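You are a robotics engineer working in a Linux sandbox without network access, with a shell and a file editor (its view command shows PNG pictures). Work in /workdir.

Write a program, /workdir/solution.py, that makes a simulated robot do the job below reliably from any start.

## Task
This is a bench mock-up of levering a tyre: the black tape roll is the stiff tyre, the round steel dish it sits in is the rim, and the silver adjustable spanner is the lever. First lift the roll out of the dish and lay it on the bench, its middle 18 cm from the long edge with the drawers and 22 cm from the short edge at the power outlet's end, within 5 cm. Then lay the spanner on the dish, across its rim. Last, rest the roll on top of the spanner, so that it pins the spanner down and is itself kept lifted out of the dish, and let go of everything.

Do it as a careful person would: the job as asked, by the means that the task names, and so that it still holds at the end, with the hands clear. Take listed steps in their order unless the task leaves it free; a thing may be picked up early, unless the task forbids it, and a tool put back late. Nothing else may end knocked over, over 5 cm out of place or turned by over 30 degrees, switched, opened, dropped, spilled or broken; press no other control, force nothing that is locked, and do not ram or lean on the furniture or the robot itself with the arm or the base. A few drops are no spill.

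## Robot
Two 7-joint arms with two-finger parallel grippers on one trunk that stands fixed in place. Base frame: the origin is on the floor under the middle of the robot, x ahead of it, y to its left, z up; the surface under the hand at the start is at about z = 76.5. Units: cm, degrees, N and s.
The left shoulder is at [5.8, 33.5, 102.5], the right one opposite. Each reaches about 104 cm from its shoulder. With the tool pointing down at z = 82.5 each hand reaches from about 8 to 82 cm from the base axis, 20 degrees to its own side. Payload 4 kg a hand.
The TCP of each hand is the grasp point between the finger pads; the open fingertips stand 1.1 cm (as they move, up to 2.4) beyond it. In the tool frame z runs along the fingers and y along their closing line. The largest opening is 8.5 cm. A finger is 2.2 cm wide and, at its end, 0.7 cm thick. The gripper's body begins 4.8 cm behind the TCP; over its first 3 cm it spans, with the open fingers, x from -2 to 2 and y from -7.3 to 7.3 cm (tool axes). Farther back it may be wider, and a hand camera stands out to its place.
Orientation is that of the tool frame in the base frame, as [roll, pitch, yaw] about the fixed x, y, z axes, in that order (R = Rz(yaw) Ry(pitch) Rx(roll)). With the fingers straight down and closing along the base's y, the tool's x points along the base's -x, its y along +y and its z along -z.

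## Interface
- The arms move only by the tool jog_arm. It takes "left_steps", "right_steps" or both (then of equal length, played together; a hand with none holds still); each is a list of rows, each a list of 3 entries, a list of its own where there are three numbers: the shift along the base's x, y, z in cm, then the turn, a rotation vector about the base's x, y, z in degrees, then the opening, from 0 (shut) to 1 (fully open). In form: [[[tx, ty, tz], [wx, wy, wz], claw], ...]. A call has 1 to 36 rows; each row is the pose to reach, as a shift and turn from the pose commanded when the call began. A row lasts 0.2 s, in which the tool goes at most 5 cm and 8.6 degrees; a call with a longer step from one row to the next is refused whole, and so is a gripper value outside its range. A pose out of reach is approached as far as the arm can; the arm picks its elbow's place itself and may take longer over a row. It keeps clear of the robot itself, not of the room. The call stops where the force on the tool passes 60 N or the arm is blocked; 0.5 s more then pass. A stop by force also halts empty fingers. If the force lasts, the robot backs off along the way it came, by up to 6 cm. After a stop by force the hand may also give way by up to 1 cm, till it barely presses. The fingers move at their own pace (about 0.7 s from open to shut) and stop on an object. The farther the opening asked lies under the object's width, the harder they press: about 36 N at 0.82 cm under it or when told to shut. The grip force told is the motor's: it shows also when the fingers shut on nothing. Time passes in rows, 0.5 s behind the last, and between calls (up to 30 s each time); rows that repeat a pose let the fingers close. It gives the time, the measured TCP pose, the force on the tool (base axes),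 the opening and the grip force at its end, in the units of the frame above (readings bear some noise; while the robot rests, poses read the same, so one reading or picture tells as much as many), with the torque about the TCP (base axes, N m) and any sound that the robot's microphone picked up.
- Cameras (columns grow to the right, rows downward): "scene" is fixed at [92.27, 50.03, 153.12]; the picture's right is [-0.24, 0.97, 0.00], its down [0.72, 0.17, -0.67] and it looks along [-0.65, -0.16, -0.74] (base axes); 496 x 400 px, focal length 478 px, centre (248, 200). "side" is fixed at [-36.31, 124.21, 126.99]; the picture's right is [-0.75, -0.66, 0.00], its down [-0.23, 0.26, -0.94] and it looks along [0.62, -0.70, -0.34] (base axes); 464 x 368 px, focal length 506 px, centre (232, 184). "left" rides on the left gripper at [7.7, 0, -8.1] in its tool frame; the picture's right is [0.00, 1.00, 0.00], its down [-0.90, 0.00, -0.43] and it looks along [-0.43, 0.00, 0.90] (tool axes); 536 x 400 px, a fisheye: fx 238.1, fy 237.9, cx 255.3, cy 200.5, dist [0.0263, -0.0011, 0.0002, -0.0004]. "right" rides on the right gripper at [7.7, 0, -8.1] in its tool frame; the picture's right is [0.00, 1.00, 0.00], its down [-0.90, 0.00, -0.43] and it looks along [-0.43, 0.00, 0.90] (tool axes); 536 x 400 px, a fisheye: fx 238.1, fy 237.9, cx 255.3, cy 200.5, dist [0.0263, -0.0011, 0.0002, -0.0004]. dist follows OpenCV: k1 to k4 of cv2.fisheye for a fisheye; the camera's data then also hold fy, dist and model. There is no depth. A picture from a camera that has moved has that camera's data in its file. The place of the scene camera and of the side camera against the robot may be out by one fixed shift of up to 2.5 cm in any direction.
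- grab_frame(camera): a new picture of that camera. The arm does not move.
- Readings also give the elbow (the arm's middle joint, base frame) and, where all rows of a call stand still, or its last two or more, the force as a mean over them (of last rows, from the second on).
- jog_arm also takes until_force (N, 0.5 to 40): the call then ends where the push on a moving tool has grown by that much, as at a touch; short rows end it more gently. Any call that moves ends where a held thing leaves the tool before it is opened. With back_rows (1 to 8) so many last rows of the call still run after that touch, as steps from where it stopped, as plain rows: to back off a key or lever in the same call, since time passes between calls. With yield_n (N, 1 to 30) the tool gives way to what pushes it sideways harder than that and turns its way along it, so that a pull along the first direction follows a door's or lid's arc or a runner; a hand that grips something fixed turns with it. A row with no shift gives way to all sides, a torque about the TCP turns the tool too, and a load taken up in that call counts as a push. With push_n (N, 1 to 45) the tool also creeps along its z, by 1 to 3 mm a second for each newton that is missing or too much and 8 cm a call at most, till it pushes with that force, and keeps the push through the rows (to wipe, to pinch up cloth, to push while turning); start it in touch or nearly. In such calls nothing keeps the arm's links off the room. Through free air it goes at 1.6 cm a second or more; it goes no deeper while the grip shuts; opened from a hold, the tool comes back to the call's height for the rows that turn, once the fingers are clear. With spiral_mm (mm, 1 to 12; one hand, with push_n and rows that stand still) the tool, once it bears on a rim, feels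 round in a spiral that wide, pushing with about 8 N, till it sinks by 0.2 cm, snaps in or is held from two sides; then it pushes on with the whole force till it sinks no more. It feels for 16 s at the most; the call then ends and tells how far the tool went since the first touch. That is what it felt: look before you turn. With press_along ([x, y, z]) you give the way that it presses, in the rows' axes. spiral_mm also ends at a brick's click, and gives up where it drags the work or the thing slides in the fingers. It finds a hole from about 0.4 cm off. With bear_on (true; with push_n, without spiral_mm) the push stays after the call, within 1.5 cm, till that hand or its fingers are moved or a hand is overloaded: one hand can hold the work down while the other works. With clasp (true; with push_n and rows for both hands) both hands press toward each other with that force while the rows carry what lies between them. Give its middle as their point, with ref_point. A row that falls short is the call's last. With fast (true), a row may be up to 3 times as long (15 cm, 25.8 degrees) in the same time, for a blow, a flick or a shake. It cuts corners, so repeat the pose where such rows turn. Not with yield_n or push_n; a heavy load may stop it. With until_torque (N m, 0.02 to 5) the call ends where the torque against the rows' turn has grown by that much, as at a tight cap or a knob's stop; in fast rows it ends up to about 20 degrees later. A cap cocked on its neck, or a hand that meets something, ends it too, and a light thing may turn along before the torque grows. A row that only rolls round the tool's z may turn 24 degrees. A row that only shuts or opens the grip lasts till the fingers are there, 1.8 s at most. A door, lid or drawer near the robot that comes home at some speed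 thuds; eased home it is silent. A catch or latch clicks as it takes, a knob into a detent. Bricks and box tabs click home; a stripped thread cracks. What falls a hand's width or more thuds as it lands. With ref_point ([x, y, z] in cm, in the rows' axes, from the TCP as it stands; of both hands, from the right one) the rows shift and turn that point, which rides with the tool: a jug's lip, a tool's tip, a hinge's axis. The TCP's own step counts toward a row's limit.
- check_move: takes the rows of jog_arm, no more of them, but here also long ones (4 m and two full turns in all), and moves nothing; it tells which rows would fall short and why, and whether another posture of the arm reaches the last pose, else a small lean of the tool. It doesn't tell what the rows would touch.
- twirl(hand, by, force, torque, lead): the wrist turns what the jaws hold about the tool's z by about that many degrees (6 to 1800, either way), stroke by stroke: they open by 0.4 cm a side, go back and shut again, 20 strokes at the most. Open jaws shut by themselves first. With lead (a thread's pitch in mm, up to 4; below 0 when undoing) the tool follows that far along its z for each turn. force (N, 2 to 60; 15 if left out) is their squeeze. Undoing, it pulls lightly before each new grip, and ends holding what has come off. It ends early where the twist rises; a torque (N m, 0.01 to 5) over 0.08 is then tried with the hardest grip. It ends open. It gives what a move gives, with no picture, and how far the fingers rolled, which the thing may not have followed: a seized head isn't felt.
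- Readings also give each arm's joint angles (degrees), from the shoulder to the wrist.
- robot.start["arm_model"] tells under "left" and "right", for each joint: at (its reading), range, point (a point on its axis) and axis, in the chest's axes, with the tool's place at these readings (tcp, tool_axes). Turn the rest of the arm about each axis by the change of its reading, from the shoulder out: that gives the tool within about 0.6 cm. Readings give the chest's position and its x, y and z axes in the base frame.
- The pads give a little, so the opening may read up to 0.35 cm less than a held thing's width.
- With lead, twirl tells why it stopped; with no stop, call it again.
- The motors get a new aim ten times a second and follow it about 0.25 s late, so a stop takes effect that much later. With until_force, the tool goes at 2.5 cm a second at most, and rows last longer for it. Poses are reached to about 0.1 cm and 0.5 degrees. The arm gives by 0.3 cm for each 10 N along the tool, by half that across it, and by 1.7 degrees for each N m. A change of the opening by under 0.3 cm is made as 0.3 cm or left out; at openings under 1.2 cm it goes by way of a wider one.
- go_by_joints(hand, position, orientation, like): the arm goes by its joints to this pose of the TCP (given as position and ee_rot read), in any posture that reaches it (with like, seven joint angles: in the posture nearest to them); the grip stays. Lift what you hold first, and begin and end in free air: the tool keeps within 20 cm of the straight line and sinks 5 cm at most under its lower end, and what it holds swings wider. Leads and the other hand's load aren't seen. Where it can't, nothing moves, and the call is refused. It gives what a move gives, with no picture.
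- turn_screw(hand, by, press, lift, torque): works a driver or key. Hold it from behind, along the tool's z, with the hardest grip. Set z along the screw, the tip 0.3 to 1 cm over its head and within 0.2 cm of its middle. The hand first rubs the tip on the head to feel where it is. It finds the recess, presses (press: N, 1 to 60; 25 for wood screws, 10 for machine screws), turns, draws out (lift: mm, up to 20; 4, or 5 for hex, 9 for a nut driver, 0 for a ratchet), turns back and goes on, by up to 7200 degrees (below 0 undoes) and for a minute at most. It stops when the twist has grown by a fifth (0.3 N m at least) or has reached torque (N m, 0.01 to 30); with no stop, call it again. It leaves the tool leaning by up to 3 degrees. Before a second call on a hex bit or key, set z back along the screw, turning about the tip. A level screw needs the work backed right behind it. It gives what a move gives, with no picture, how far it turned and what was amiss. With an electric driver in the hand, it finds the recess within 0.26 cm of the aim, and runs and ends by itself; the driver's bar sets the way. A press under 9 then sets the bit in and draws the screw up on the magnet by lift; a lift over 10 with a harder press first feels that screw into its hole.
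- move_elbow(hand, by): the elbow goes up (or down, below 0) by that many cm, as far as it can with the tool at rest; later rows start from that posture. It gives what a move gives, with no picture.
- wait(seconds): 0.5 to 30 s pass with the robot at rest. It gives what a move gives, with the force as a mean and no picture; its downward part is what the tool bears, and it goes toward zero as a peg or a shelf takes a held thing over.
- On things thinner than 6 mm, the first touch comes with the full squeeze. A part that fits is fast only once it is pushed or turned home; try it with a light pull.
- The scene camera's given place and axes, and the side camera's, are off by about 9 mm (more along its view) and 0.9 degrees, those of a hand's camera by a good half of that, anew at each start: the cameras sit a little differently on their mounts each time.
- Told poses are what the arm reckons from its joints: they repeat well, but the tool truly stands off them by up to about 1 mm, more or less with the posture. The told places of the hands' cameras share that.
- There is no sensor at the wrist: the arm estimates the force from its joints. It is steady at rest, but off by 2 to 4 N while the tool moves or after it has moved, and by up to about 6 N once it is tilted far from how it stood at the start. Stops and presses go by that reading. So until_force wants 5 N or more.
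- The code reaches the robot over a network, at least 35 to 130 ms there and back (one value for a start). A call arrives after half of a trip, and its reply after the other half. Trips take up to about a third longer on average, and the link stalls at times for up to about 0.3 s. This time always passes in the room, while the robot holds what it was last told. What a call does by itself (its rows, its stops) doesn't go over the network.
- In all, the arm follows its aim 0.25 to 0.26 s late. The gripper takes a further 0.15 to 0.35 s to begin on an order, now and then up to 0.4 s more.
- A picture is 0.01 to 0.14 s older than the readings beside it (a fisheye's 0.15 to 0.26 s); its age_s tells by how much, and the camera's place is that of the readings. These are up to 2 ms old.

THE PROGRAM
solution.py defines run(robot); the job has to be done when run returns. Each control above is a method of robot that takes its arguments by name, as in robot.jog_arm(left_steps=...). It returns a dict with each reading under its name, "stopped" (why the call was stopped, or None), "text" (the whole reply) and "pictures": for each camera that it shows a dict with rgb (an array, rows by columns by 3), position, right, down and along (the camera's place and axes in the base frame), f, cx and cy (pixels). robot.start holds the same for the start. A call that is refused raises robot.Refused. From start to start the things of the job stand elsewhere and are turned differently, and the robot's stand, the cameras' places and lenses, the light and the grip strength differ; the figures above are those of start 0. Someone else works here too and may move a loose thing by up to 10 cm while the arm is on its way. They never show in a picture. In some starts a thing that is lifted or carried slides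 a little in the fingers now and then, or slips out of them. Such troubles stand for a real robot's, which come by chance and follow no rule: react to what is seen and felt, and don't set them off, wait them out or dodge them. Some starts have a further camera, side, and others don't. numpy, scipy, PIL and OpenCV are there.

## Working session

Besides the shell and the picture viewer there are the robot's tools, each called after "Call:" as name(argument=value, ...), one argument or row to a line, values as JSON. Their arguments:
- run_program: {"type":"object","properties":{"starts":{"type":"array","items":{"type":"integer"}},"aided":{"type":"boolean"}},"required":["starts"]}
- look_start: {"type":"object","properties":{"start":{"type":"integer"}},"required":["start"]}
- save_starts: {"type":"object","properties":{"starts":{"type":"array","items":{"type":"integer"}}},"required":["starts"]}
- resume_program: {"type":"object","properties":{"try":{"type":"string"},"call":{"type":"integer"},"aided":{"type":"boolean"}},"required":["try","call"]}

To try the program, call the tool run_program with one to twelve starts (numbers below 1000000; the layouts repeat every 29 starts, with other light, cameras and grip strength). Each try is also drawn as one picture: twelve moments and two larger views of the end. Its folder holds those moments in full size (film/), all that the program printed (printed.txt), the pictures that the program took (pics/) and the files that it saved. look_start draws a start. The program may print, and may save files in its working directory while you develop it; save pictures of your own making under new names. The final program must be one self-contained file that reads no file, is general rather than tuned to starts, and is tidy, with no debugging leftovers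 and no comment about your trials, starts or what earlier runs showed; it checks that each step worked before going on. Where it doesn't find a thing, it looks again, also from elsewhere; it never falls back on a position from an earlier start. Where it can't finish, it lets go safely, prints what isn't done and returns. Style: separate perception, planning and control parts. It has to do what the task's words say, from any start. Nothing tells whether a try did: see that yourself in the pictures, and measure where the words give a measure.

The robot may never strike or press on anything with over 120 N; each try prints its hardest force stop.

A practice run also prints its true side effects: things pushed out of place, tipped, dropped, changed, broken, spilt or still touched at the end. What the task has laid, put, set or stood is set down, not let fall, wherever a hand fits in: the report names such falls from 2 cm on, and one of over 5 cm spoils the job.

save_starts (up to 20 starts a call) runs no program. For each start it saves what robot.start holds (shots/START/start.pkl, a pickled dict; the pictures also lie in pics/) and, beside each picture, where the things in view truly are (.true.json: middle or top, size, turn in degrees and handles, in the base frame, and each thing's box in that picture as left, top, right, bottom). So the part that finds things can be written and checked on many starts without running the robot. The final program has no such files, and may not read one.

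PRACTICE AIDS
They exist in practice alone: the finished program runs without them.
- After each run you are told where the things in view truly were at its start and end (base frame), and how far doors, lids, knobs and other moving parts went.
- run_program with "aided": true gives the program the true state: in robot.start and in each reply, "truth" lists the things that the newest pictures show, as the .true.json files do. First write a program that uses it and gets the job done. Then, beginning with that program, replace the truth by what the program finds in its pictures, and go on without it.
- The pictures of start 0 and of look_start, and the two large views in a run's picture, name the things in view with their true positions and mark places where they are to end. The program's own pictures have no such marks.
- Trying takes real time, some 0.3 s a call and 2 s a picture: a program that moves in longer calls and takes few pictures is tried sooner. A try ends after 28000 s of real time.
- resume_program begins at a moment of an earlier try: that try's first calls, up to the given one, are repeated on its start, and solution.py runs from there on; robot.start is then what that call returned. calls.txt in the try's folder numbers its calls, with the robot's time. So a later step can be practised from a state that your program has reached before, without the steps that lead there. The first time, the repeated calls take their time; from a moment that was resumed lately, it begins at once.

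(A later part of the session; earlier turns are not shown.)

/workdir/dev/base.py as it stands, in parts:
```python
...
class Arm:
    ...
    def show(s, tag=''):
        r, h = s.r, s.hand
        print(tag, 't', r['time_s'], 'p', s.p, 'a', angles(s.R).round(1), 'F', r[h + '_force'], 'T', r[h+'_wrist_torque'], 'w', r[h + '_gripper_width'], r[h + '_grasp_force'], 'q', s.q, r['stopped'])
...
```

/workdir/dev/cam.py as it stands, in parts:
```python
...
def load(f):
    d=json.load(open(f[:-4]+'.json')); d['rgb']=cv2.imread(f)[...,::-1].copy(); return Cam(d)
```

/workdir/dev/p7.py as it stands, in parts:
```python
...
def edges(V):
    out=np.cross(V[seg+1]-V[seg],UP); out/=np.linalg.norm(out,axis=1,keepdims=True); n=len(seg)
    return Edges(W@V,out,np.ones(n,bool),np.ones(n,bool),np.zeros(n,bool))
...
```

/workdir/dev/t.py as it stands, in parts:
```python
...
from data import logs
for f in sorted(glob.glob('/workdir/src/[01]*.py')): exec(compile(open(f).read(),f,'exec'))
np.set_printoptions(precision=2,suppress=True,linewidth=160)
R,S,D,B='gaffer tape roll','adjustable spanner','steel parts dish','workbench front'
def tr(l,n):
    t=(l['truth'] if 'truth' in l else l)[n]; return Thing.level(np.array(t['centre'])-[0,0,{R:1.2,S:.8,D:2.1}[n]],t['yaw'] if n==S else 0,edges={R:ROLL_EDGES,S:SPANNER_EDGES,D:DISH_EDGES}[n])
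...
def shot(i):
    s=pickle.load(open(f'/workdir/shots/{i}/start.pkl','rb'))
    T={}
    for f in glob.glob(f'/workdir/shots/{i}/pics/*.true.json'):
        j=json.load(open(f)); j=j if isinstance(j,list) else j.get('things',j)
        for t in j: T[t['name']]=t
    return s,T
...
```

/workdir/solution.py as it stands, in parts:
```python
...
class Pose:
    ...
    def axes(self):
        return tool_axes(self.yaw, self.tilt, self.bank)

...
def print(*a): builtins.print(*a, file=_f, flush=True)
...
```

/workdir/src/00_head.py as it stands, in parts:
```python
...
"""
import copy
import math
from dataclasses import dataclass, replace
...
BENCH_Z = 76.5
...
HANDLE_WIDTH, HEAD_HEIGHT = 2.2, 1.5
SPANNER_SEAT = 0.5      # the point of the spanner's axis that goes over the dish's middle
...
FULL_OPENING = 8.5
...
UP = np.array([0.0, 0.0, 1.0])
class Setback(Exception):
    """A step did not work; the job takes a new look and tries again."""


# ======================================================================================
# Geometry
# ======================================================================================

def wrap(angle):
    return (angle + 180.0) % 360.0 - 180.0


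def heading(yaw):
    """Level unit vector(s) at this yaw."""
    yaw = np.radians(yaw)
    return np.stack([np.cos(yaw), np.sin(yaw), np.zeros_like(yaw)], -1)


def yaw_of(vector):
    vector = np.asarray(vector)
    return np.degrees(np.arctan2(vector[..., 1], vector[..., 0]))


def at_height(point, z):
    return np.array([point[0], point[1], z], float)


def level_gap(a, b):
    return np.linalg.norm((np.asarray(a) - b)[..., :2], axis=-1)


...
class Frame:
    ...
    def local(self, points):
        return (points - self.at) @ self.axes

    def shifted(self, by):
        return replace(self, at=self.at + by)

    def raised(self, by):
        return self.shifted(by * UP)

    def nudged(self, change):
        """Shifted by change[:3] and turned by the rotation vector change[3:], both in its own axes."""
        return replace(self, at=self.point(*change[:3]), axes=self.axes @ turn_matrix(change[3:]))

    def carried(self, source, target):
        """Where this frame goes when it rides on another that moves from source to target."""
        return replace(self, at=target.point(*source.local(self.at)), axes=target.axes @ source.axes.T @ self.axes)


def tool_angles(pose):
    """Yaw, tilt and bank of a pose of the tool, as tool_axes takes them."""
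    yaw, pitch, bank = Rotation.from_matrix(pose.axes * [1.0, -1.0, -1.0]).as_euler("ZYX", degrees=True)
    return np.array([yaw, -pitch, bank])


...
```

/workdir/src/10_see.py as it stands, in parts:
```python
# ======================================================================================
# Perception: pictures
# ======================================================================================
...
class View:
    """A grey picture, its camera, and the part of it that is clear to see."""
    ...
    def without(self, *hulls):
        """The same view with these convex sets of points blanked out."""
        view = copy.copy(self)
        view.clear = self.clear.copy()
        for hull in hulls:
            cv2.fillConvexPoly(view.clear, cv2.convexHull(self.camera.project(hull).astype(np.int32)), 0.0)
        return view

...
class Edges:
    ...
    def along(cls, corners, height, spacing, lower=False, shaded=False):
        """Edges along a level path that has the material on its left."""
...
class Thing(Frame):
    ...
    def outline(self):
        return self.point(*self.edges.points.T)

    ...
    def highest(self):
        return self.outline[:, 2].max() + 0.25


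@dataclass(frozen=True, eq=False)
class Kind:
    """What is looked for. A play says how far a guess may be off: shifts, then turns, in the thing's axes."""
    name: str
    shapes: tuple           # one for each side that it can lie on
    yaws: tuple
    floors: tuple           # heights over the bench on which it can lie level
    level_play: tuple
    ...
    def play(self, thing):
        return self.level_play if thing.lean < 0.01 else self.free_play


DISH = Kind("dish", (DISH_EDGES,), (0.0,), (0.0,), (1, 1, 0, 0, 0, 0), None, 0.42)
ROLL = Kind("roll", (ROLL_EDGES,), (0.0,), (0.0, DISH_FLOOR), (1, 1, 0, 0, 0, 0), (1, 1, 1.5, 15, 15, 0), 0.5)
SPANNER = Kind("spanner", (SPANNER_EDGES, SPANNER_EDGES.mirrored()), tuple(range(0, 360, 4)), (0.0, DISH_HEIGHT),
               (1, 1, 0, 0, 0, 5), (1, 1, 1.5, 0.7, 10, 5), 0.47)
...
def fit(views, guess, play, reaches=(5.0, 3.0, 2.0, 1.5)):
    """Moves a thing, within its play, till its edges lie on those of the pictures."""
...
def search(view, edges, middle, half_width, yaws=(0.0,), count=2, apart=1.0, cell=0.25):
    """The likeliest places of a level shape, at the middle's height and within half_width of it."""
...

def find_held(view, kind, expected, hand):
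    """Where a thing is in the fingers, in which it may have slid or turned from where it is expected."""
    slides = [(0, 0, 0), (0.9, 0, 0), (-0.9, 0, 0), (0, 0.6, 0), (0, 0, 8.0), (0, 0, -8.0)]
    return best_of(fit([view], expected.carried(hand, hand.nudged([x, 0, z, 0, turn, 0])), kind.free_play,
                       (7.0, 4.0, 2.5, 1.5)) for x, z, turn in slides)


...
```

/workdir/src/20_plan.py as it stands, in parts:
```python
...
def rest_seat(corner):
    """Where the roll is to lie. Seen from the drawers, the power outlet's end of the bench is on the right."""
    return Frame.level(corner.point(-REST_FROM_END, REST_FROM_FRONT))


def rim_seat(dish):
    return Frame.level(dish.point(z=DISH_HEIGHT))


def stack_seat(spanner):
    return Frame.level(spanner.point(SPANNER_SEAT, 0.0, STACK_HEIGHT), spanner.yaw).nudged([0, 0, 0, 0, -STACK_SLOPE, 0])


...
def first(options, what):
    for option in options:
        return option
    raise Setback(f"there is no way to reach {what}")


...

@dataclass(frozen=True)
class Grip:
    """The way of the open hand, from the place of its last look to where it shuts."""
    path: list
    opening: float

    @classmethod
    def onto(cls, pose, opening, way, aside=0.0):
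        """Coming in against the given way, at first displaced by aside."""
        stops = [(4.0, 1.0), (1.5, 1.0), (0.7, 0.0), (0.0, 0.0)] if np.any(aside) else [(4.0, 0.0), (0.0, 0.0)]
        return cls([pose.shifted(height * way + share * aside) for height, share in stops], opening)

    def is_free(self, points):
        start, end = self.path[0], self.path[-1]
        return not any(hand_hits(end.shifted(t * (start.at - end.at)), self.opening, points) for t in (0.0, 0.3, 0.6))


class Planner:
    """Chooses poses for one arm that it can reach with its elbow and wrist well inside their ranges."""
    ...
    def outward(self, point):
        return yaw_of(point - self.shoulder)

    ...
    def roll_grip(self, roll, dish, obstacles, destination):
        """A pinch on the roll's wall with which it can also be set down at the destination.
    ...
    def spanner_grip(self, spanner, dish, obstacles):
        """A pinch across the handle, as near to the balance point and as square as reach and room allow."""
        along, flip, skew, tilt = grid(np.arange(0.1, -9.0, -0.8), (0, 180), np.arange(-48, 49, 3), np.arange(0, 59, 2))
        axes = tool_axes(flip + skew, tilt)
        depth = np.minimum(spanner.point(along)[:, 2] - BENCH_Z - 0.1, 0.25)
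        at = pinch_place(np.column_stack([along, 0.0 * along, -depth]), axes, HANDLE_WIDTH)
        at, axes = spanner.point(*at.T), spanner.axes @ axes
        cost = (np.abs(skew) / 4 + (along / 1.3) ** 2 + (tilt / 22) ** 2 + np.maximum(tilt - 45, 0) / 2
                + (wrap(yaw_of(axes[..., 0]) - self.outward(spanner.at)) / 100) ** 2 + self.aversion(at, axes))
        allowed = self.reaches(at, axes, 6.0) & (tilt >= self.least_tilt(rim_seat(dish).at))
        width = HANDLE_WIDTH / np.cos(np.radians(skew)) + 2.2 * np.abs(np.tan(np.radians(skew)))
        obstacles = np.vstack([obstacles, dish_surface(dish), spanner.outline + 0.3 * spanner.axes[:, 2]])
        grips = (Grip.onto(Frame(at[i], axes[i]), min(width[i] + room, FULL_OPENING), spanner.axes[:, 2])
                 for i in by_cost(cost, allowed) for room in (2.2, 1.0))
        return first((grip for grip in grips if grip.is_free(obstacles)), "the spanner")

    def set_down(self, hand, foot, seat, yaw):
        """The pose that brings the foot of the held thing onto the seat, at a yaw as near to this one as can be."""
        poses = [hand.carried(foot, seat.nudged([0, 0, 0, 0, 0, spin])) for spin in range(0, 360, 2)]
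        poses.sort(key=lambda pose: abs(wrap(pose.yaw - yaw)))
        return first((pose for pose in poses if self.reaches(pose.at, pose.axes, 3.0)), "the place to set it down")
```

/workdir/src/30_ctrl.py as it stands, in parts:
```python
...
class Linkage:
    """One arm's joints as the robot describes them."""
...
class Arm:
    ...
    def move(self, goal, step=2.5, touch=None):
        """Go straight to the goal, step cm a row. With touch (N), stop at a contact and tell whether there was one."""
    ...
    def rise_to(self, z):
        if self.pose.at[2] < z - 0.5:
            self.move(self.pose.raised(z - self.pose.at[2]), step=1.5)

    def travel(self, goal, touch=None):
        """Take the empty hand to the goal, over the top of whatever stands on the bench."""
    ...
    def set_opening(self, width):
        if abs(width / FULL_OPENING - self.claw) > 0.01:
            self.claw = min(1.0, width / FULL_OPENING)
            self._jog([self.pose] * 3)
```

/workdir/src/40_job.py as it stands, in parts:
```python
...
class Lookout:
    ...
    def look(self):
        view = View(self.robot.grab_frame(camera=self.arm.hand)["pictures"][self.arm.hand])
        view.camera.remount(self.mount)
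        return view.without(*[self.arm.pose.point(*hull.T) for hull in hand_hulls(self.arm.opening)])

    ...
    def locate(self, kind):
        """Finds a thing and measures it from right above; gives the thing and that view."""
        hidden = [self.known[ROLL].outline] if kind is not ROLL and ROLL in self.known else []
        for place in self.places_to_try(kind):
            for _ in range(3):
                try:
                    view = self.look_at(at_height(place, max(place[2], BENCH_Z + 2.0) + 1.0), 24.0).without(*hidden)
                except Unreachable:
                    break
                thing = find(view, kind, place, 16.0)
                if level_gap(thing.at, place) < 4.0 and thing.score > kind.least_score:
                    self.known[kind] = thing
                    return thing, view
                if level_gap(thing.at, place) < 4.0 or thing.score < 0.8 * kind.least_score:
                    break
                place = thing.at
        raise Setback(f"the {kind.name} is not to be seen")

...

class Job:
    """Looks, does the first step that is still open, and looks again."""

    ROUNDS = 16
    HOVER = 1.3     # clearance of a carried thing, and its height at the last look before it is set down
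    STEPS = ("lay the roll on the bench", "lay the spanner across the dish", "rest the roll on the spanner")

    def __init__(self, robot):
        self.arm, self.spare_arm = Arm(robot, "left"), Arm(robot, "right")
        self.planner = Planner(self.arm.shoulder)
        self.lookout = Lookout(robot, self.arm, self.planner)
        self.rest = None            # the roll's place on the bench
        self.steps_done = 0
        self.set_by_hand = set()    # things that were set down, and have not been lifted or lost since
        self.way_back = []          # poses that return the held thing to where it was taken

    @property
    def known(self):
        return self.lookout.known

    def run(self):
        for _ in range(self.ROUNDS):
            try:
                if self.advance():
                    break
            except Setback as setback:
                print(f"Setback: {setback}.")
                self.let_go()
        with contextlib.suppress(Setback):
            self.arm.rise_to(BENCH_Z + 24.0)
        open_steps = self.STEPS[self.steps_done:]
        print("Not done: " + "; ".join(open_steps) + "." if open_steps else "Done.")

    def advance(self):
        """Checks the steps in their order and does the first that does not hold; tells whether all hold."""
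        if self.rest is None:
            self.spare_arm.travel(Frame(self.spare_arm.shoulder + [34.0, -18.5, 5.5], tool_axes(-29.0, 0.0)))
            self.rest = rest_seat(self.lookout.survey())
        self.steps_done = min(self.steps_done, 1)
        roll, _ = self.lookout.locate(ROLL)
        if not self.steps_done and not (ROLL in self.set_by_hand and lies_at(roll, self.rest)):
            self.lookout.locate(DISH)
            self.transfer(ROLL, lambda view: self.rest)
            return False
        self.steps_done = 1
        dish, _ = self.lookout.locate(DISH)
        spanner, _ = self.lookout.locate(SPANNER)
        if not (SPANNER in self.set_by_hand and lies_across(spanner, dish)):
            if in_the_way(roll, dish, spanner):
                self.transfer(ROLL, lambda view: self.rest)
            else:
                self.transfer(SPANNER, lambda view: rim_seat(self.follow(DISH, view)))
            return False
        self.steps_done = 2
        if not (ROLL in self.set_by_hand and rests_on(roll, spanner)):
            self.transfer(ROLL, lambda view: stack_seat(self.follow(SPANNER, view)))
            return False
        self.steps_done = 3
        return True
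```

```bash
cd /workdir && python3 - <<'E'
s=open('src/00_head.py').read()
s=s.replace("import copy\n","import contextlib\nimport copy\n")
s=s.replace('''tries again."""

''','''tries again."""


class Unreachable(Setback):
    """The arm has no pose for what is asked."""

''',1)
open('src/00_head.py','w').write(s)

s=open('src/10_see.py').read()
s=s.replace('''        return self.outline[:, 2].max() + 0.25

''','''        return self.outline[:, 2].max() + 0.25

    @property
    def hulls(self):
        """Sets of points whose convex hulls together cover the thing."""
        bearing = yaw_of(self.edges.points)
        sectors = [np.abs(wrap(bearing - middle)) < 22.0 for middle in range(0, 360, 30)]
        return [self.outline[sector] for sector in sectors if sector.any()]

''',1)
s=s.replace('''def find_held(''','''def is_still_there(view, kind, thing):
    seen = fit([view], thing, kind.play(thing)); log('still', kind.name, seen.score, np.abs(seen.outline - thing.outline).max())
    return seen.score > 0.7 * kind.least_score and level_gap(seen.outline, thing.outline).max() < 1.0


def find_held(''')
open('src/10_see.py','w').write(s)

s=open('src/20_plan.py').read()
s=s.replace('raise Setback(f"there is no way','raise Unreachable(f"there is no way')
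s=s.replace('''    """The way of the open hand, from the place of its last look to where it shuts."""
    path: list
    opening: float
''','''    """The way of the open hand, from the place of its last look to where it shuts."""
    path: list
    opening: float
    sound: bool = True      # if not, it only serves to turn the thing, or draw it nearer, for a better grip
    draw: float = 0.0
''')
s=s.replace("def onto(cls, pose, opening, way, aside=0.0):","def onto(cls, pose, opening, way, aside=0.0, **more):").replace("for height, share in stops], opening)","for height, share in stops], opening, **more)")
s=s.replace('''FULL_OPENING), spanner.axes[:, 2])
''','''FULL_OPENING), spanner.axes[:, 2],
                           sound=abs(skew[i]) < 7.0 and along[i] > -2.0, draw=(along[i] < -2.0) * (4.0 - along[i] / 2))
''')
open('src/20_plan.py','w').write(s)

s=open('src/40_job.py').read()
s=s.replace("hidden = [self.known[ROLL].outline] if","hidden = self.known[ROLL].hulls if")
s=s.replace("self.transfer(ROLL, lambda view: self.rest)","self.transfer(ROLL, self.rest)")
s=s.replace("self.transfer(SPANNER, lambda view: rim_seat(self.follow(DISH, view)))","self.transfer(SPANNER, rim_seat(dish), DISH)")
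s=s.replace("self.transfer(ROLL, lambda view: stack_seat(self.follow(SPANNER, view)))","self.transfer(ROLL, stack_seat(spanner), SPANNER)")
s=s.replace("""        self.way_back = []          # poses that return the held thing to where it was taken
""","""        self.load = None
""")
s=s.replace('''class Job:
''','''@dataclass
class Load:
    """A thing in the fingers, as it was measured with the hand at a given pose."""
    kind: Kind
    thing: Thing
    hand: Frame
    way_back: list      # poses that return it to where it was taken

    def at(self, hand):
        return self.thing.carried(self.hand, hand)

    def foot(self, hand):
        """The frame of the thing that is to come onto its seat."""
        return self.at(hand).nudged([SPANNER_SEAT if self.kind is SPANNER else 0.0, 0, 0, 0, 0, 0])


class Job:
''')
s+='''
    def transfer(self, kind, seat, support=None):
        """Picks a thing up and sets it on a seat, which the support, if there is one, provides."""
        thing = self.pick(kind, seat)
        self.set_by_hand.discard(kind)
        clearance = max(other.highest for key, other in self.known.items() if key is not kind) + self.HOVER
        taken = self.arm.pose
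        lifted = taken.raised(max(clearance - thing.lowest, 2.0))
        self.load = Load(kind, thing, taken, [lifted, taken])
        self.carry_to(lifted, step=0.8)
        self.measure_load()
        yaw = self.planner.outward(seat.at)
        if support is SPANNER:
            yaw += wrap(2.0 * (seat.yaw - yaw)) / 2.0   # the fingers take the roll's side that is clear of the spanner
        down = self.planner.set_down(self.arm.pose, self.load.foot(self.arm.pose), seat, yaw)
        self.carry_to(down.raised(clearance - seat.at[2]), step=1.5)
        self.carry_to(down.raised(self.HOVER), step=1.0)
        view = self.measure_load().without(*self.load.thing.hulls)
        if support and not is_still_there(view, support, self.known[support]):
            raise Setback(f"the {support.name} is no longer where it was")
        self.lower(self.planner.set_down(self.arm.pose, self.load.foot(self.arm.pose), seat, self.arm.pose.yaw))
        self.release(room=1.8)
        self.set_by_hand.add(kind)

    def pick(self, kind, seat):
        """Shuts the fingers on a thing in a grip that can carry it, and gives the thing."""
        for _ in range(6):
            thing, from_above = self.lookout.locate(kind)
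            grip = self.plan_grip(kind, seat)
            self.arm.set_opening(grip.opening)
            if self.arm.travel(grip.path[0], touch=12.0):
                raise Setback(f"the hand met something above the {kind.name}")
            close = self.lookout.look()
            if not is_still_there(close, kind, thing):
                continue
            self.known[kind] = seen = fit([from_above, close], thing, kind.play(thing))
            self.shut_on(kind, [pose.carried(thing, seen) for pose in grip.path[1:]])
            if grip.sound:
                return seen
            if grip.draw:
                self.carry_to(self.arm.pose.shifted(0.2 * UP - grip.draw * heading(self.planner.outward(seen.at))), 0.5)
            self.release(room=3.0)
        raise Setback(f"the {kind.name} does not come to lie so that it can be taken")

    def plan_grip(self, kind, seat):
        dish, thing = self.known[DISH], self.known[kind]
        others = [other.outline for key, other in self.known.items() if key not in (kind, DISH)]
        obstacles = np.vstack([np.empty((0, 3)), *others])
        if kind is ROLL:
            return self.planner.roll_grip(thing, dish, obstacles, seat.at)
        return self.planner.spanner_grip(thing, dish, obstacles)

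    def shut_on(self, kind, path):
        for pose in path:
            step = min(0.5, np.linalg.norm(pose.at - self.arm.pose.at) / 4.0)
            if self.arm.move(pose, max(step, 0.1), touch=10.0) and np.linalg.norm(self.arm.pose.at - path[-1].at) > 0.4:
                self.planner.shunned.append(path[-1])
                raise Setback(f"the fingers met something on their way to the {kind.name}")
        self.arm.set_opening(0.0)
        if not self.arm.holding:
            raise Setback(f"the fingers missed the {kind.name}")

    def carry_to(self, pose, step):
        if np.linalg.norm(pose.at - self.arm.pose.at) > 0.3:
            self.arm.move(pose, step)
        if not self.arm.holding:
            raise Setback("the fingers lost what they held")

    def measure_load(self):
        """Finds out how the thing now sits in the fingers; gives the view."""
        view, hand = self.lookout.look(), self.arm.pose
        seen = find_held(view, self.load.kind, self.load.at(hand), hand)
        if seen.score > 0.7 * self.load.kind.least_score:
            self.load = replace(self.load, thing=seen, hand=hand)
        return view

    def lower(self, down):
        """Lowers the load till it is felt to stand, which has to be at about the expected pose."""
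        self.carry_to(down.raised(0.9), step=0.4)
        for force in (5.0, 7.0):
            if not self.arm.move(down.raised(-0.9), step=0.12, touch=force):
                raise Setback(f"the {self.load.kind.name} met nothing to rest on")
            early = self.arm.pose.at[2] - down.at[2]
            if early < 0.4:
                break
        if early > 0.8:
            raise Setback(f"the {self.load.kind.name} met something above its place")

    def release(self, room):
        """Opens the fingers by so much and lifts the hand off."""
        if self.load:
            self.known[self.load.kind], self.load = self.load.at(self.arm.pose), None
        if self.arm.claw == 0.0:
            self.arm.set_opening(min(max(self.arm.opening, HANDLE_WIDTH) + room, FULL_OPENING))
        self.arm.rise_to(min(self.arm.pose.at[2] + 5.0, BENCH_Z + 13.0))

    def let_go(self):
        """After a setback: puts a held thing back, or else down where it is, and frees the hand."""
        with contextlib.suppress(Setback):
            if self.load and self.arm.holding:
                lifted, taken = self.load.way_back
                self.arm.rise_to(lifted.at[2])
                self.carry_to(lifted.raised(max(self.arm.pose.at[2] - lifted.at[2], 0.0)), step=1.5)
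                self.arm.move(taken.raised(-0.5), step=0.25, touch=6.0)
            elif self.arm.holding:
                ...
        with contextlib.suppress(Setback):
            self.release(room=0.7)


def run(robot):
    Job(robot).run()
'''
s=s.replace('''        with contextlib.suppress(Setback):
            if self.load and self.arm.holding:
                lifted, taken = self.load.way_back
                self.arm.rise_to(lifted.at[2])
                self.carry_to(lifted.raised(max(self.arm.pose.at[2] - lifted.at[2], 0.0)), step=1.5)
                self.arm.move(taken.raised(-0.5), step=0.25, touch=6.0)
            elif self.arm.holding:
                ...
''','''        if self.load and self.arm.holding:
            with contextlib.suppress(Setback):
                self.arm.rise_to(self.load.taken_from.at[2])
                self.carry_to(self.load.taken_from.raised(max(self.arm.pose.at[2] - self.load.taken_from.at[2], 0.0)), 1.5)
        if self.load and self.arm.holding:
            with contextlib.suppress(Setback):
                drop = self.load.at(self.arm.pose).lowest - BENCH_Z
                self.arm.move(self.arm.pose.raised(-drop - 0.8), step=0.2, touch=6.0)
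''')
s=s.replace("    way_back: list      # poses that return it to where it was taken","    taken_from: Frame   # the hand's pose over the place where it lay").replace("Load(kind, thing, taken, [lifted, taken])","Load(kind, thing, taken, lifted)")
open('src/40_job.py','w').write(s)
E
cat > dev/tracer.py <<'E'


# ---- development tracing (not part of the final program) ----
import pickle, time, traceback
_f = open('trace.txt', 'w'); _L = []; _W = {}
np.set_printoptions(precision=2, suppress=True, linewidth=200)
def _fmt(x):
    if isinstance(x, Thing): return '<%s y%.1f l%.1f s%.2f%s>' % (x.at, x.yaw, x.lean, x.score, ' M' if x.edges is SPANNER.shapes[1] else '')
    if isinstance(x, Frame): return '<%s %s>' % (x.at, tool_angles(x).round(0))
    if isinstance(x, Kind): return x.name
    if isinstance(x, Grip): return 'grip %s o%.1f %s %s' % (_fmt(x.path[-1]), x.opening, x.sound, x.draw)
    if isinstance(x, (float, np.floating)): return '%.2f' % x
    if isinstance(x, (tuple, list)): return ' '.join(_fmt(y) for y in x if not isinstance(y, View))
    if isinstance(x, View): return ''
    return str(x)
def log(*a): _f.write(_fmt(a) + '\n'); _f.flush()
_N = {'roll': 'gaffer tape roll', 'spanner': 'adjustable spanner', 'dish': 'steel parts dish'}
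def _true(name):
    t = _W.get(_N[name]); return 'TRUE %s y%s t%s' % (t['centre'], t['yaw'], t['tilt']) if t else ''
def _wrap_method(cls, name, show):
    f = getattr(cls, name)
    def g(self, *a, **k):
        r = f(self, *a, **k); show(self, a, k, r); return r
    setattr(cls, name, g)
_wrap_method(Lookout, 'locate', lambda s, a, k, r: log('t%.0f' % s.arm.reading['time_s'], 'locate', a[0], r[0], _true(a[0].name), 'pic', len(_L) - 1))
_wrap_method(Lookout, 'survey', lambda s, a, k, r: log('survey', s.mount, s.known[ROLL], 'corner', r, 'rest', rest_seat(r).at))
_wrap_method(Job, 'plan_grip', lambda s, a, k, r: log(r, 'local', s.known[a[0]].local(r.path[-1].at), 'skew', wrap(2 * (r.path[-1].yaw - s.known[a[0]].yaw)) / 2))
_wrap_method(Job, 'shut_on', lambda s, a, k, r: log('shut', s.arm.opening, s.arm.reading['left_grasp_force'], s.arm.pose.at - a[1][-1].at))
_wrap_method(Job, 'lower', lambda s, a, k, r: log('lower', a[0], s.arm.pose.at - a[0].at, s.arm.reading['left_force'], 'w', s.arm.opening))
_wrap_method(Job, 'measure_load', lambda s, a, k, r: log('held', s.load.at(s.arm.pose), 'w', s.arm.opening, _true(s.load.kind.name), 'pic', len(_L) - 1))
_wrap_method(Arm, '_jog', lambda s, a, k, r: r and log('STOP', r, s.pose, s.opening))
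_wrap_method(Job, 'let_go', lambda s, a, k, r: log('LET GO'))
_run = run
def run(robot):
    job = Job(robot); grab = robot.grab_frame
    class Proxy:
        start, Refused = robot.start, robot.Refused
        def grab_frame(self, camera):
            r = grab(camera=camera)
            for t in r.get('truth') or []: _W[t['name']] = t
            _L.append(dict(tag=camera, pic=r['pictures'][camera], truth=dict(_W), opening=job.arm.opening, pose=(job.arm.pose.at, job.arm.pose.axes), mount=job.lookout.mount))
            return r
    job.lookout.robot = Proxy()
    try:
        globals().get('_hook', lambda j: None)(job); job.run()
    except Exception: log(traceback.format_exc()); print('CRASH')
    log('end t', job.arm.reading['time_s'], job.steps_done)
    pickle.dump(_L, open('log.pkl', 'wb'))
E
cat > mk.sh <<'E'
#!/bin/bash
cd /workdir; cat src/00_head.py src/10_see.py src/20_plan.py src/30_ctrl.py src/40_job.py "$@" > solution.py; python3 -m py_compile solution.py && echo built $(wc -l < solution.py)
E
chmod +x mk.sh; ./mk.sh dev/tracer.py
sed -i "s#glob.glob('/workdir/src/\[01\]\*.py')#glob.glob('/workdir/src/[0-4]*.py')#; s#^np.set_print#log=lambda *a:None\nnp.set_print#" dev/t.py
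cd dev && cat > q1.py <<'E'
from t import *
rng=np.random.default_rng(0); stats=[]
for i in range(29):
    s,T=shot(i); pl=Planner(Linkage(s,'left').shoulder); roll,dish,sp=tr(T,R),tr(T,D),tr(T,S)
    v=View(s['pictures']['scene']); mid=at_height(pl.shoulder+[50,-15,0],BENCH_Z)
    hints=[search(v,K.shapes[0],mid,50,K.yaws,apart=12.) for K in (ROLL,DISH)]
    t0=time.time(); g=pl.roll_grip(roll,dish,np.empty((0,3)),dish.at-[17,13,0]); h=pl.spanner_grip(sp,dish,np.empty((0,3))); dt=time.time()-t0
    for k in range(12):
        q=sp.nudged([*(heading(rng.uniform(0,360))*rng.uniform(5,10)),0,0,rng.uniform(-15,15)])
        if level_gap(q.outline,dish.at).min()<8: continue
        try: x=pl.spanner_grip(q,dish,np.empty((0,3))); pl.view(q.raised(3).at,24); stats.append('draw' if x.draw else 'ok' if x.sound else 'skew')
        except Setback as e: stats.append(str(e)); print('   ',q.at,q.yaw,e)
    print(i,[(round(float(level_gap(h_[0].at,dish.at)),1),round(float(h_[0].score),2),round(float(h_[1].score),2)) for h_ in hints],tool_angles(g.path[-1]).round(),'|',sp.at[:2],tool_angles(h.path[-1]).round(),sp.local(h.path[-1].at),'%.0f'%(wrap(2*(h.path[-1].yaw-sp.yaw))/2),'%.1f'%h.opening,h.sound,'%.1f'%dt)
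import collections; print(collections.Counter(stats))
E
python3 q1.py
```

```text
built 1191
0 [(2.6, 0.78, 0.22), (1.6, 0.7, 0.22)] [14. -0. -0.] | [38.1 66.9] [34. -0. -0.] [0.1  0.   2.45] 0 4.4 True 0.0
1 [(1.5, 0.67, 0.23), (0.4, 0.63, 0.24)] [-40.   4.  -0.] | [80.7 24.6] [-34.  12.  -0.] [-0.16 -0.    2.63] 0 4.4 True 0.0
2 [(3.1, 0.73, 0.18), (1.8, 0.66, 0.25)] [-19.   2.  -0.] | [79.  27.4] [-51.   8.  -0.] [-0.08  0.    2.58] 0 4.4 True 0.0
3 [(2.6, 0.75, 0.22), (1.6, 0.62, 0.32)] [-9.  2. -0.] | [93.2 27.7] [37. 44. -0.] [ 1.05 -0.26  2.56] -15 5.1 False 0.0
4 [(2.2, 0.78, 0.25), (0.3, 0.67, 0.39)] [-35.   4.  -0.] | [92.8 38.3] [ 1. 30. -0.] [ 0.77 -0.    2.69] 0 4.4 True 0.0
5 [(1.8, 0.64, 0.22), (1.5, 0.62, 0.23)] [-19.   2.  -0.] | [85.8 26.4] [-39.  22.  -0.] [ 0.59 -0.    2.69] 0 4.4 True 0.0
6 [(2.3, 0.73, 0.23), (1.0, 0.6, 0.36)] [-27.  -0.  -0.] | [78.2 27.3] [45.  8. -0.] [-0.08 -0.    2.58] 0 4.4 True 0.0
7 [(4.7, 0.47, 0.21), (3.3, 0.65, 0.29)] [-38.  -0.  -0.] | [87.2 23. ] [45. 40.  0.] [ 0.92 -0.36  2.61] -24 5.6 False 0.0
8 [(2.2, 0.59, 0.24), (1.8, 0.71, 0.41)] [-19.   2.  -0.] | [66.9 16.4] [51.  6. -0.] [ 0.23 -0.    2.55] 0 4.4 True 0.0
    [19.   45.62 76.5 ] 93.71236072125544 there is no way to reach the spanner
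9 [(3.2, 0.55, 0.19), (1.8, 0.64, 0.25)] [14. -0. -0.] | [26.3 52.4] [81. -0.  0.] [0.1  0.   2.45] 0 4.4 True 0.0
10 [(2.9, 0.69, 0.2), (1.7, 0.7, 0.31)] [-18.   2.  -0.] | [72.8 27. ] [52.  6. -0.] [ 0.23 -0.    2.55] 0 4.4 True 0.0
11 [(2.4, 0.83, 0.23), (1.8, 0.8, 0.27)] [-24.   2.  -0.] | [78.8 23.4] [-35.   8.  -0.] [-0.08  0.    2.58] 0 4.4 True 0.0
12 [(2.1, 0.63, 0.21), (0.3, 0.66, 0.26)] [-10.   4.  -0.] | [94.7 34. ] [32. 44. -0.] [ 1.08 -0.1   2.56] -6 4.6 True 0.0
13 [(6.6, 0.5, 0.19), (3.8, 0.73, 0.25)] [-37.  -0.  -0.] | [75.6 28.8] [21.  4. -0.] [ 0.19 -0.    2.52] 0 4.4 True 0.0
14 [(2.6, 0.65, 0.19), (1.4, 0.68, 0.28)] [-50.   9.  -0.] | [83.6 12.4] [39. 36. -0.] [-0.65  0.29  2.65] -21 5.4 False 0.0
15 [(1.2, 0.76, 0.22), (0.3, 0.7, 0.29)] [-40.   4.  -0.] | [81.2 17.5] [-18.  12.  -0.] [-0.16  0.    2.63] 0 4.4 True 0.0
16 [(3.0, 0.54, 0.19), (3.2, 0.77, 0.28)] [-20.  10.  -0.] | [93.3 27.9] [-42.  44.  -0.] [1.07 0.15 2.56] 9 4.8 False 0.0
17 [(1.2, 0.77, 0.21), (1.1, 0.78, 0.32)] [ 4. 11. -0.] | [86.3 31.7] [21. 20. -0.] [-0.34  0.    2.69] 0 4.4 True 0.0
18 [(2.9, 0.66, 0.25), (2.1, 0.7, 0.3)] [-28.  -0.  -0.] | [67.7 20.9] [-54.  -0.  -0.] [ 0.1  -0.    2.45] 0 4.4 True 0.0
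19 [(1.9, 0.69, 0.22), (0.3, 0.65, 0.44)] [-50.   9.  -0.] | [91.1 29.1] [36. 38. -0.] [ 0.95 -0.    2.63] 0 4.4 True 0.0
20 [(1.3, 0.77, 0.42), (0.6, 0.6, 0.37)] [14. -0. -0.] | [32.3 71.1] [90. -0.  0.] [0.1  0.   2.45] 0 4.4 True 0.0
21 [(1.7, 0.82, 0.21), (0.5, 0.73, 0.32)] [-30.   4.  -0.] | [83.2 30.8] [33. 14. -0.] [ 0.41 -0.    2.65] 0 4.4 True 0.0
22 [(0.9, 0.84, 0.23), (0.7, 0.68, 0.27)] [-40.   4.  -0.] | [91.2 32.4] [31. 34. -0.] [ 0.86 -0.    2.67] 0 4.4 True 0.0
23 [(0.8, 0.67, 0.22), (1.2, 0.55, 0.36)] [-13.   7.  -0.] | [94.4 22.7] [25. 42. -0.] [-1.61  0.24  2.58] -15 5.1 False 0.0
24 [(4.3, 0.7, 0.33), (3.0, 0.62, 0.3)] [-27.  -0.  -0.] | [87.  35.8] [55. 34. -0.] [-0.58  0.34  2.67] -27 5.8 False 0.0
25 [(3.2, 0.69, 0.21), (1.7, 0.69, 0.27)] [-10.   4.  -0.] | [67.  22.1] [57.  8. -0.] [-0.08  0.    2.58] 0 4.4 True 0.0
26 [(4.4, 0.45, 0.21), (2.3, 0.65, 0.24)] [-28.  -0.  -0.] | [80.2 36.8] [-24.   8.  -0.] [-0.08 -0.    2.58] 0 4.4 True 0.0
27 [(1.5, 0.74, 0.25), (1.9, 0.67, 0.23)] [-27.  -0.  -0.] | [61.8 20.2] [45. -0. -0.] [0.1  0.   2.45] 0 4.4 True 0.0
28 [(2.9, 0.81, 0.3), (1.7, 0.72, 0.27)] [-13.   7.  -0.] | [88.4 24.5] [-57.  42.  -0.] [0.98 0.34 2.58] 21 5.4 False 0.0
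Counter({'ok': 254, 'skew': 82, 'there is no way to reach the spanner': 1, 'draw': 1})
```

```bash
cd /workdir && cat mk.sh && wc -l src/*.py dev/tracer.py && cat src/00_head.py
```

```text
#!/bin/bash
cd /workdir; cat src/00_head.py src/10_see.py src/20_plan.py src/30_ctrl.py src/40_job.py "$@" > solution.py; python3 -m py_compile solution.py && echo built $(wc -l < solution.py)
  157 src/00_head.py
  388 src/10_see.py
  201 src/20_plan.py
  132 src/30_ctrl.py
  265 src/40_job.py
   48 dev/tracer.py
 1191 total
"""Lift the tape roll out of the dish, lay the spanner across the dish, rest the roll on the spanner.

Parts: known sizes, geometry, perception, planning, control, and the job that ties them together.
Units are cm, degrees and N; places are in the robot's base frame.
"""
import contextlib
import copy
import math
from dataclasses import dataclass, replace

import cv2
import numpy as np
import scipy.fft
from scipy.optimize import least_squares
from scipy.spatial.transform import Rotation

# ======================================================================================
# Known sizes
# ======================================================================================

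BENCH_Z = 76.5
REST_FROM_FRONT, REST_FROM_END = 18.0, 22.0     # where the roll is to be laid on the bench

ROLL_OUTER, ROLL_INNER, ROLL_HEIGHT = 5.6, 3.8, 2.4
ROLL_GRIP_RADIUS, ROLL_GRIP_WIDTH = 4.62, 1.96  # middle and width of the wall between flat pads

DISH_RADIUS, DISH_HEIGHT, DISH_FLOOR = 7.68, 4.2, 1.4
DISH_SLACK = 0.57       # how far a centred roll can slide in the dish

HANDLE_WIDTH, HEAD_HEIGHT = 2.2, 1.5
SPANNER_SEAT = 0.5      # the point of the spanner's axis that goes over the dish's middle
STACK_HEIGHT = 1.1      # of the roll's underside, at its middle, over the spanner's
STACK_SLOPE = 3.0       # of the roll when it bridges the thick head and the thin handle

FULL_OPENING = 8.5
WRIST_TO_TCP = 31.0
CAMERA_AT = np.array([7.7, 0.0, -8.1])          # hand camera in the tool frame
CAMERA_PITCH = 25.5                             # it looks straight down at this tilt of the tool

UP = np.array([0.0, 0.0, 1.0])


class Setback(Exception):
    """A step did not work; the job takes a new look and tries again."""


class Unreachable(Setback):
    """The arm has no pose for what is asked."""


# ======================================================================================
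# Geometry
# ======================================================================================

def wrap(angle):
    return (angle + 180.0) % 360.0 - 180.0


def heading(yaw):
    """Level unit vector(s) at this yaw."""
    yaw = np.radians(yaw)
    return np.stack([np.cos(yaw), np.sin(yaw), np.zeros_like(yaw)], -1)


def yaw_of(vector):
    vector = np.asarray(vector)
    return np.degrees(np.arctan2(vector[..., 1], vector[..., 0]))


def at_height(point, z):
    return np.array([point[0], point[1], z], float)


def level_gap(a, b):
    return np.linalg.norm((np.asarray(a) - b)[..., :2], axis=-1)


def turn_matrix(vector):
    return Rotation.from_rotvec(vector, degrees=True).as_matrix()


def tool_axes(yaw, tilt, bank=0.0):
    """Tool frame(s): camera side towards yaw, fingers leaning that way by tilt from straight down."""
    angles = np.stack(np.broadcast_arrays(yaw, -np.asarray(tilt), 180.0 + np.asarray(bank)), -1)
    return Rotation.from_euler("ZYX", angles, degrees=True).as_matrix()


@dataclass(frozen=True)
class Frame:
    """A place and three axes (the columns of the matrix)."""
    at: np.ndarray
    axes: np.ndarray

    @classmethod
    def level(cls, at, yaw=0.0, **more):
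        return cls(np.array(at, float), turn_matrix(yaw * UP), **more)

    @property
    def yaw(self):
        return float(yaw_of(self.axes[:, 0]))

    @property
    def lean(self):
        return math.degrees(math.acos(min(1.0, abs(self.axes[2, 2]))))

    def point(self, x=0.0, y=0.0, z=0.0):
        return self.at + np.stack(np.broadcast_arrays(x, y, z), -1) @ self.axes.T

    def local(self, points):
        return (points - self.at) @ self.axes

    def shifted(self, by):
        return replace(self, at=self.at + by)

    def raised(self, by):
        return self.shifted(by * UP)

    def nudged(self, change):
        """Shifted by change[:3] and turned by the rotation vector change[3:], both in its own axes."""
        return replace(self, at=self.point(*change[:3]), axes=self.axes @ turn_matrix(change[3:]))

    def carried(self, source, target):
        """Where this frame goes when it rides on another that moves from source to target."""
        return replace(self, at=target.point(*source.local(self.at)), axes=target.axes @ source.axes.T @ self.axes)


def tool_angles(pose):
    """Yaw, tilt and bank of a pose of the tool, as tool_axes takes them."""
    yaw, pitch, bank = Rotation.from_matrix(pose.axes * [1.0, -1.0, -1.0]).as_euler("ZYX", degrees=True)
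    return np.array([yaw, -pitch, bank])


def finger_length(opening):
    """How far the fingertips stand beyond the TCP; they swing out on links as the jaws shut."""
    return math.sqrt(5.715 ** 2 - (opening / 2 - 0.49) ** 2) - 3.33


def hand_outline(opening):
    """Outermost points of the hand in the tool frame: fingertips first (4), then the rest."""
    tip, half = finger_length(opening), opening / 2
    pairs = [(1.1, half + 0.7, tip), (1.1, half + 1.1, tip - 2.0), (1.4, half + 2.0, tip - 4.3),
             (2.0, min(half + 4.5, 7.3), -4.8), (6.0, 2.5, -8.0), (3.3, 3.3, -13.0)]
    points = [(sx * x, sy * y, z) for x, y, z in pairs for sx in (-1, 1) for sy in (-1, 1)]
    return np.array(points + [(10.0, -2.0, -8.0), (10.0, 2.0, -8.0)])


def hand_hulls(opening):
    """Convex pieces, in the tool frame, that together cover what the hand camera sees of the hand."""
    tip, half = finger_length(opening), opening / 2
    pieces = [[(1.2, half - 0.1, half + 0.9, tip + 0.1), (1.2, half - 0.1, half + 1.8, tip - 3.8)],
              [(1.5, half, half + 2.6, tip - 3.6), (2.0, 0.6, 2.2, -7.5)],
              [(1.5, half + 1.0, half + 3.2, tip - 3.8), (1.5, half + 2.5, half + 5.0, tip - 8.0)],
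              [(3.2, 0.0, 4.0, -6.5), (3.2, 0.0, 4.0, -9.0)]]
    return [np.array([(sx * x, sy * y, z) for x, near, far, z in piece for sx in (-1, 1) for y in (near, far)])
            for piece in pieces for sy in (-1, 1)]
```

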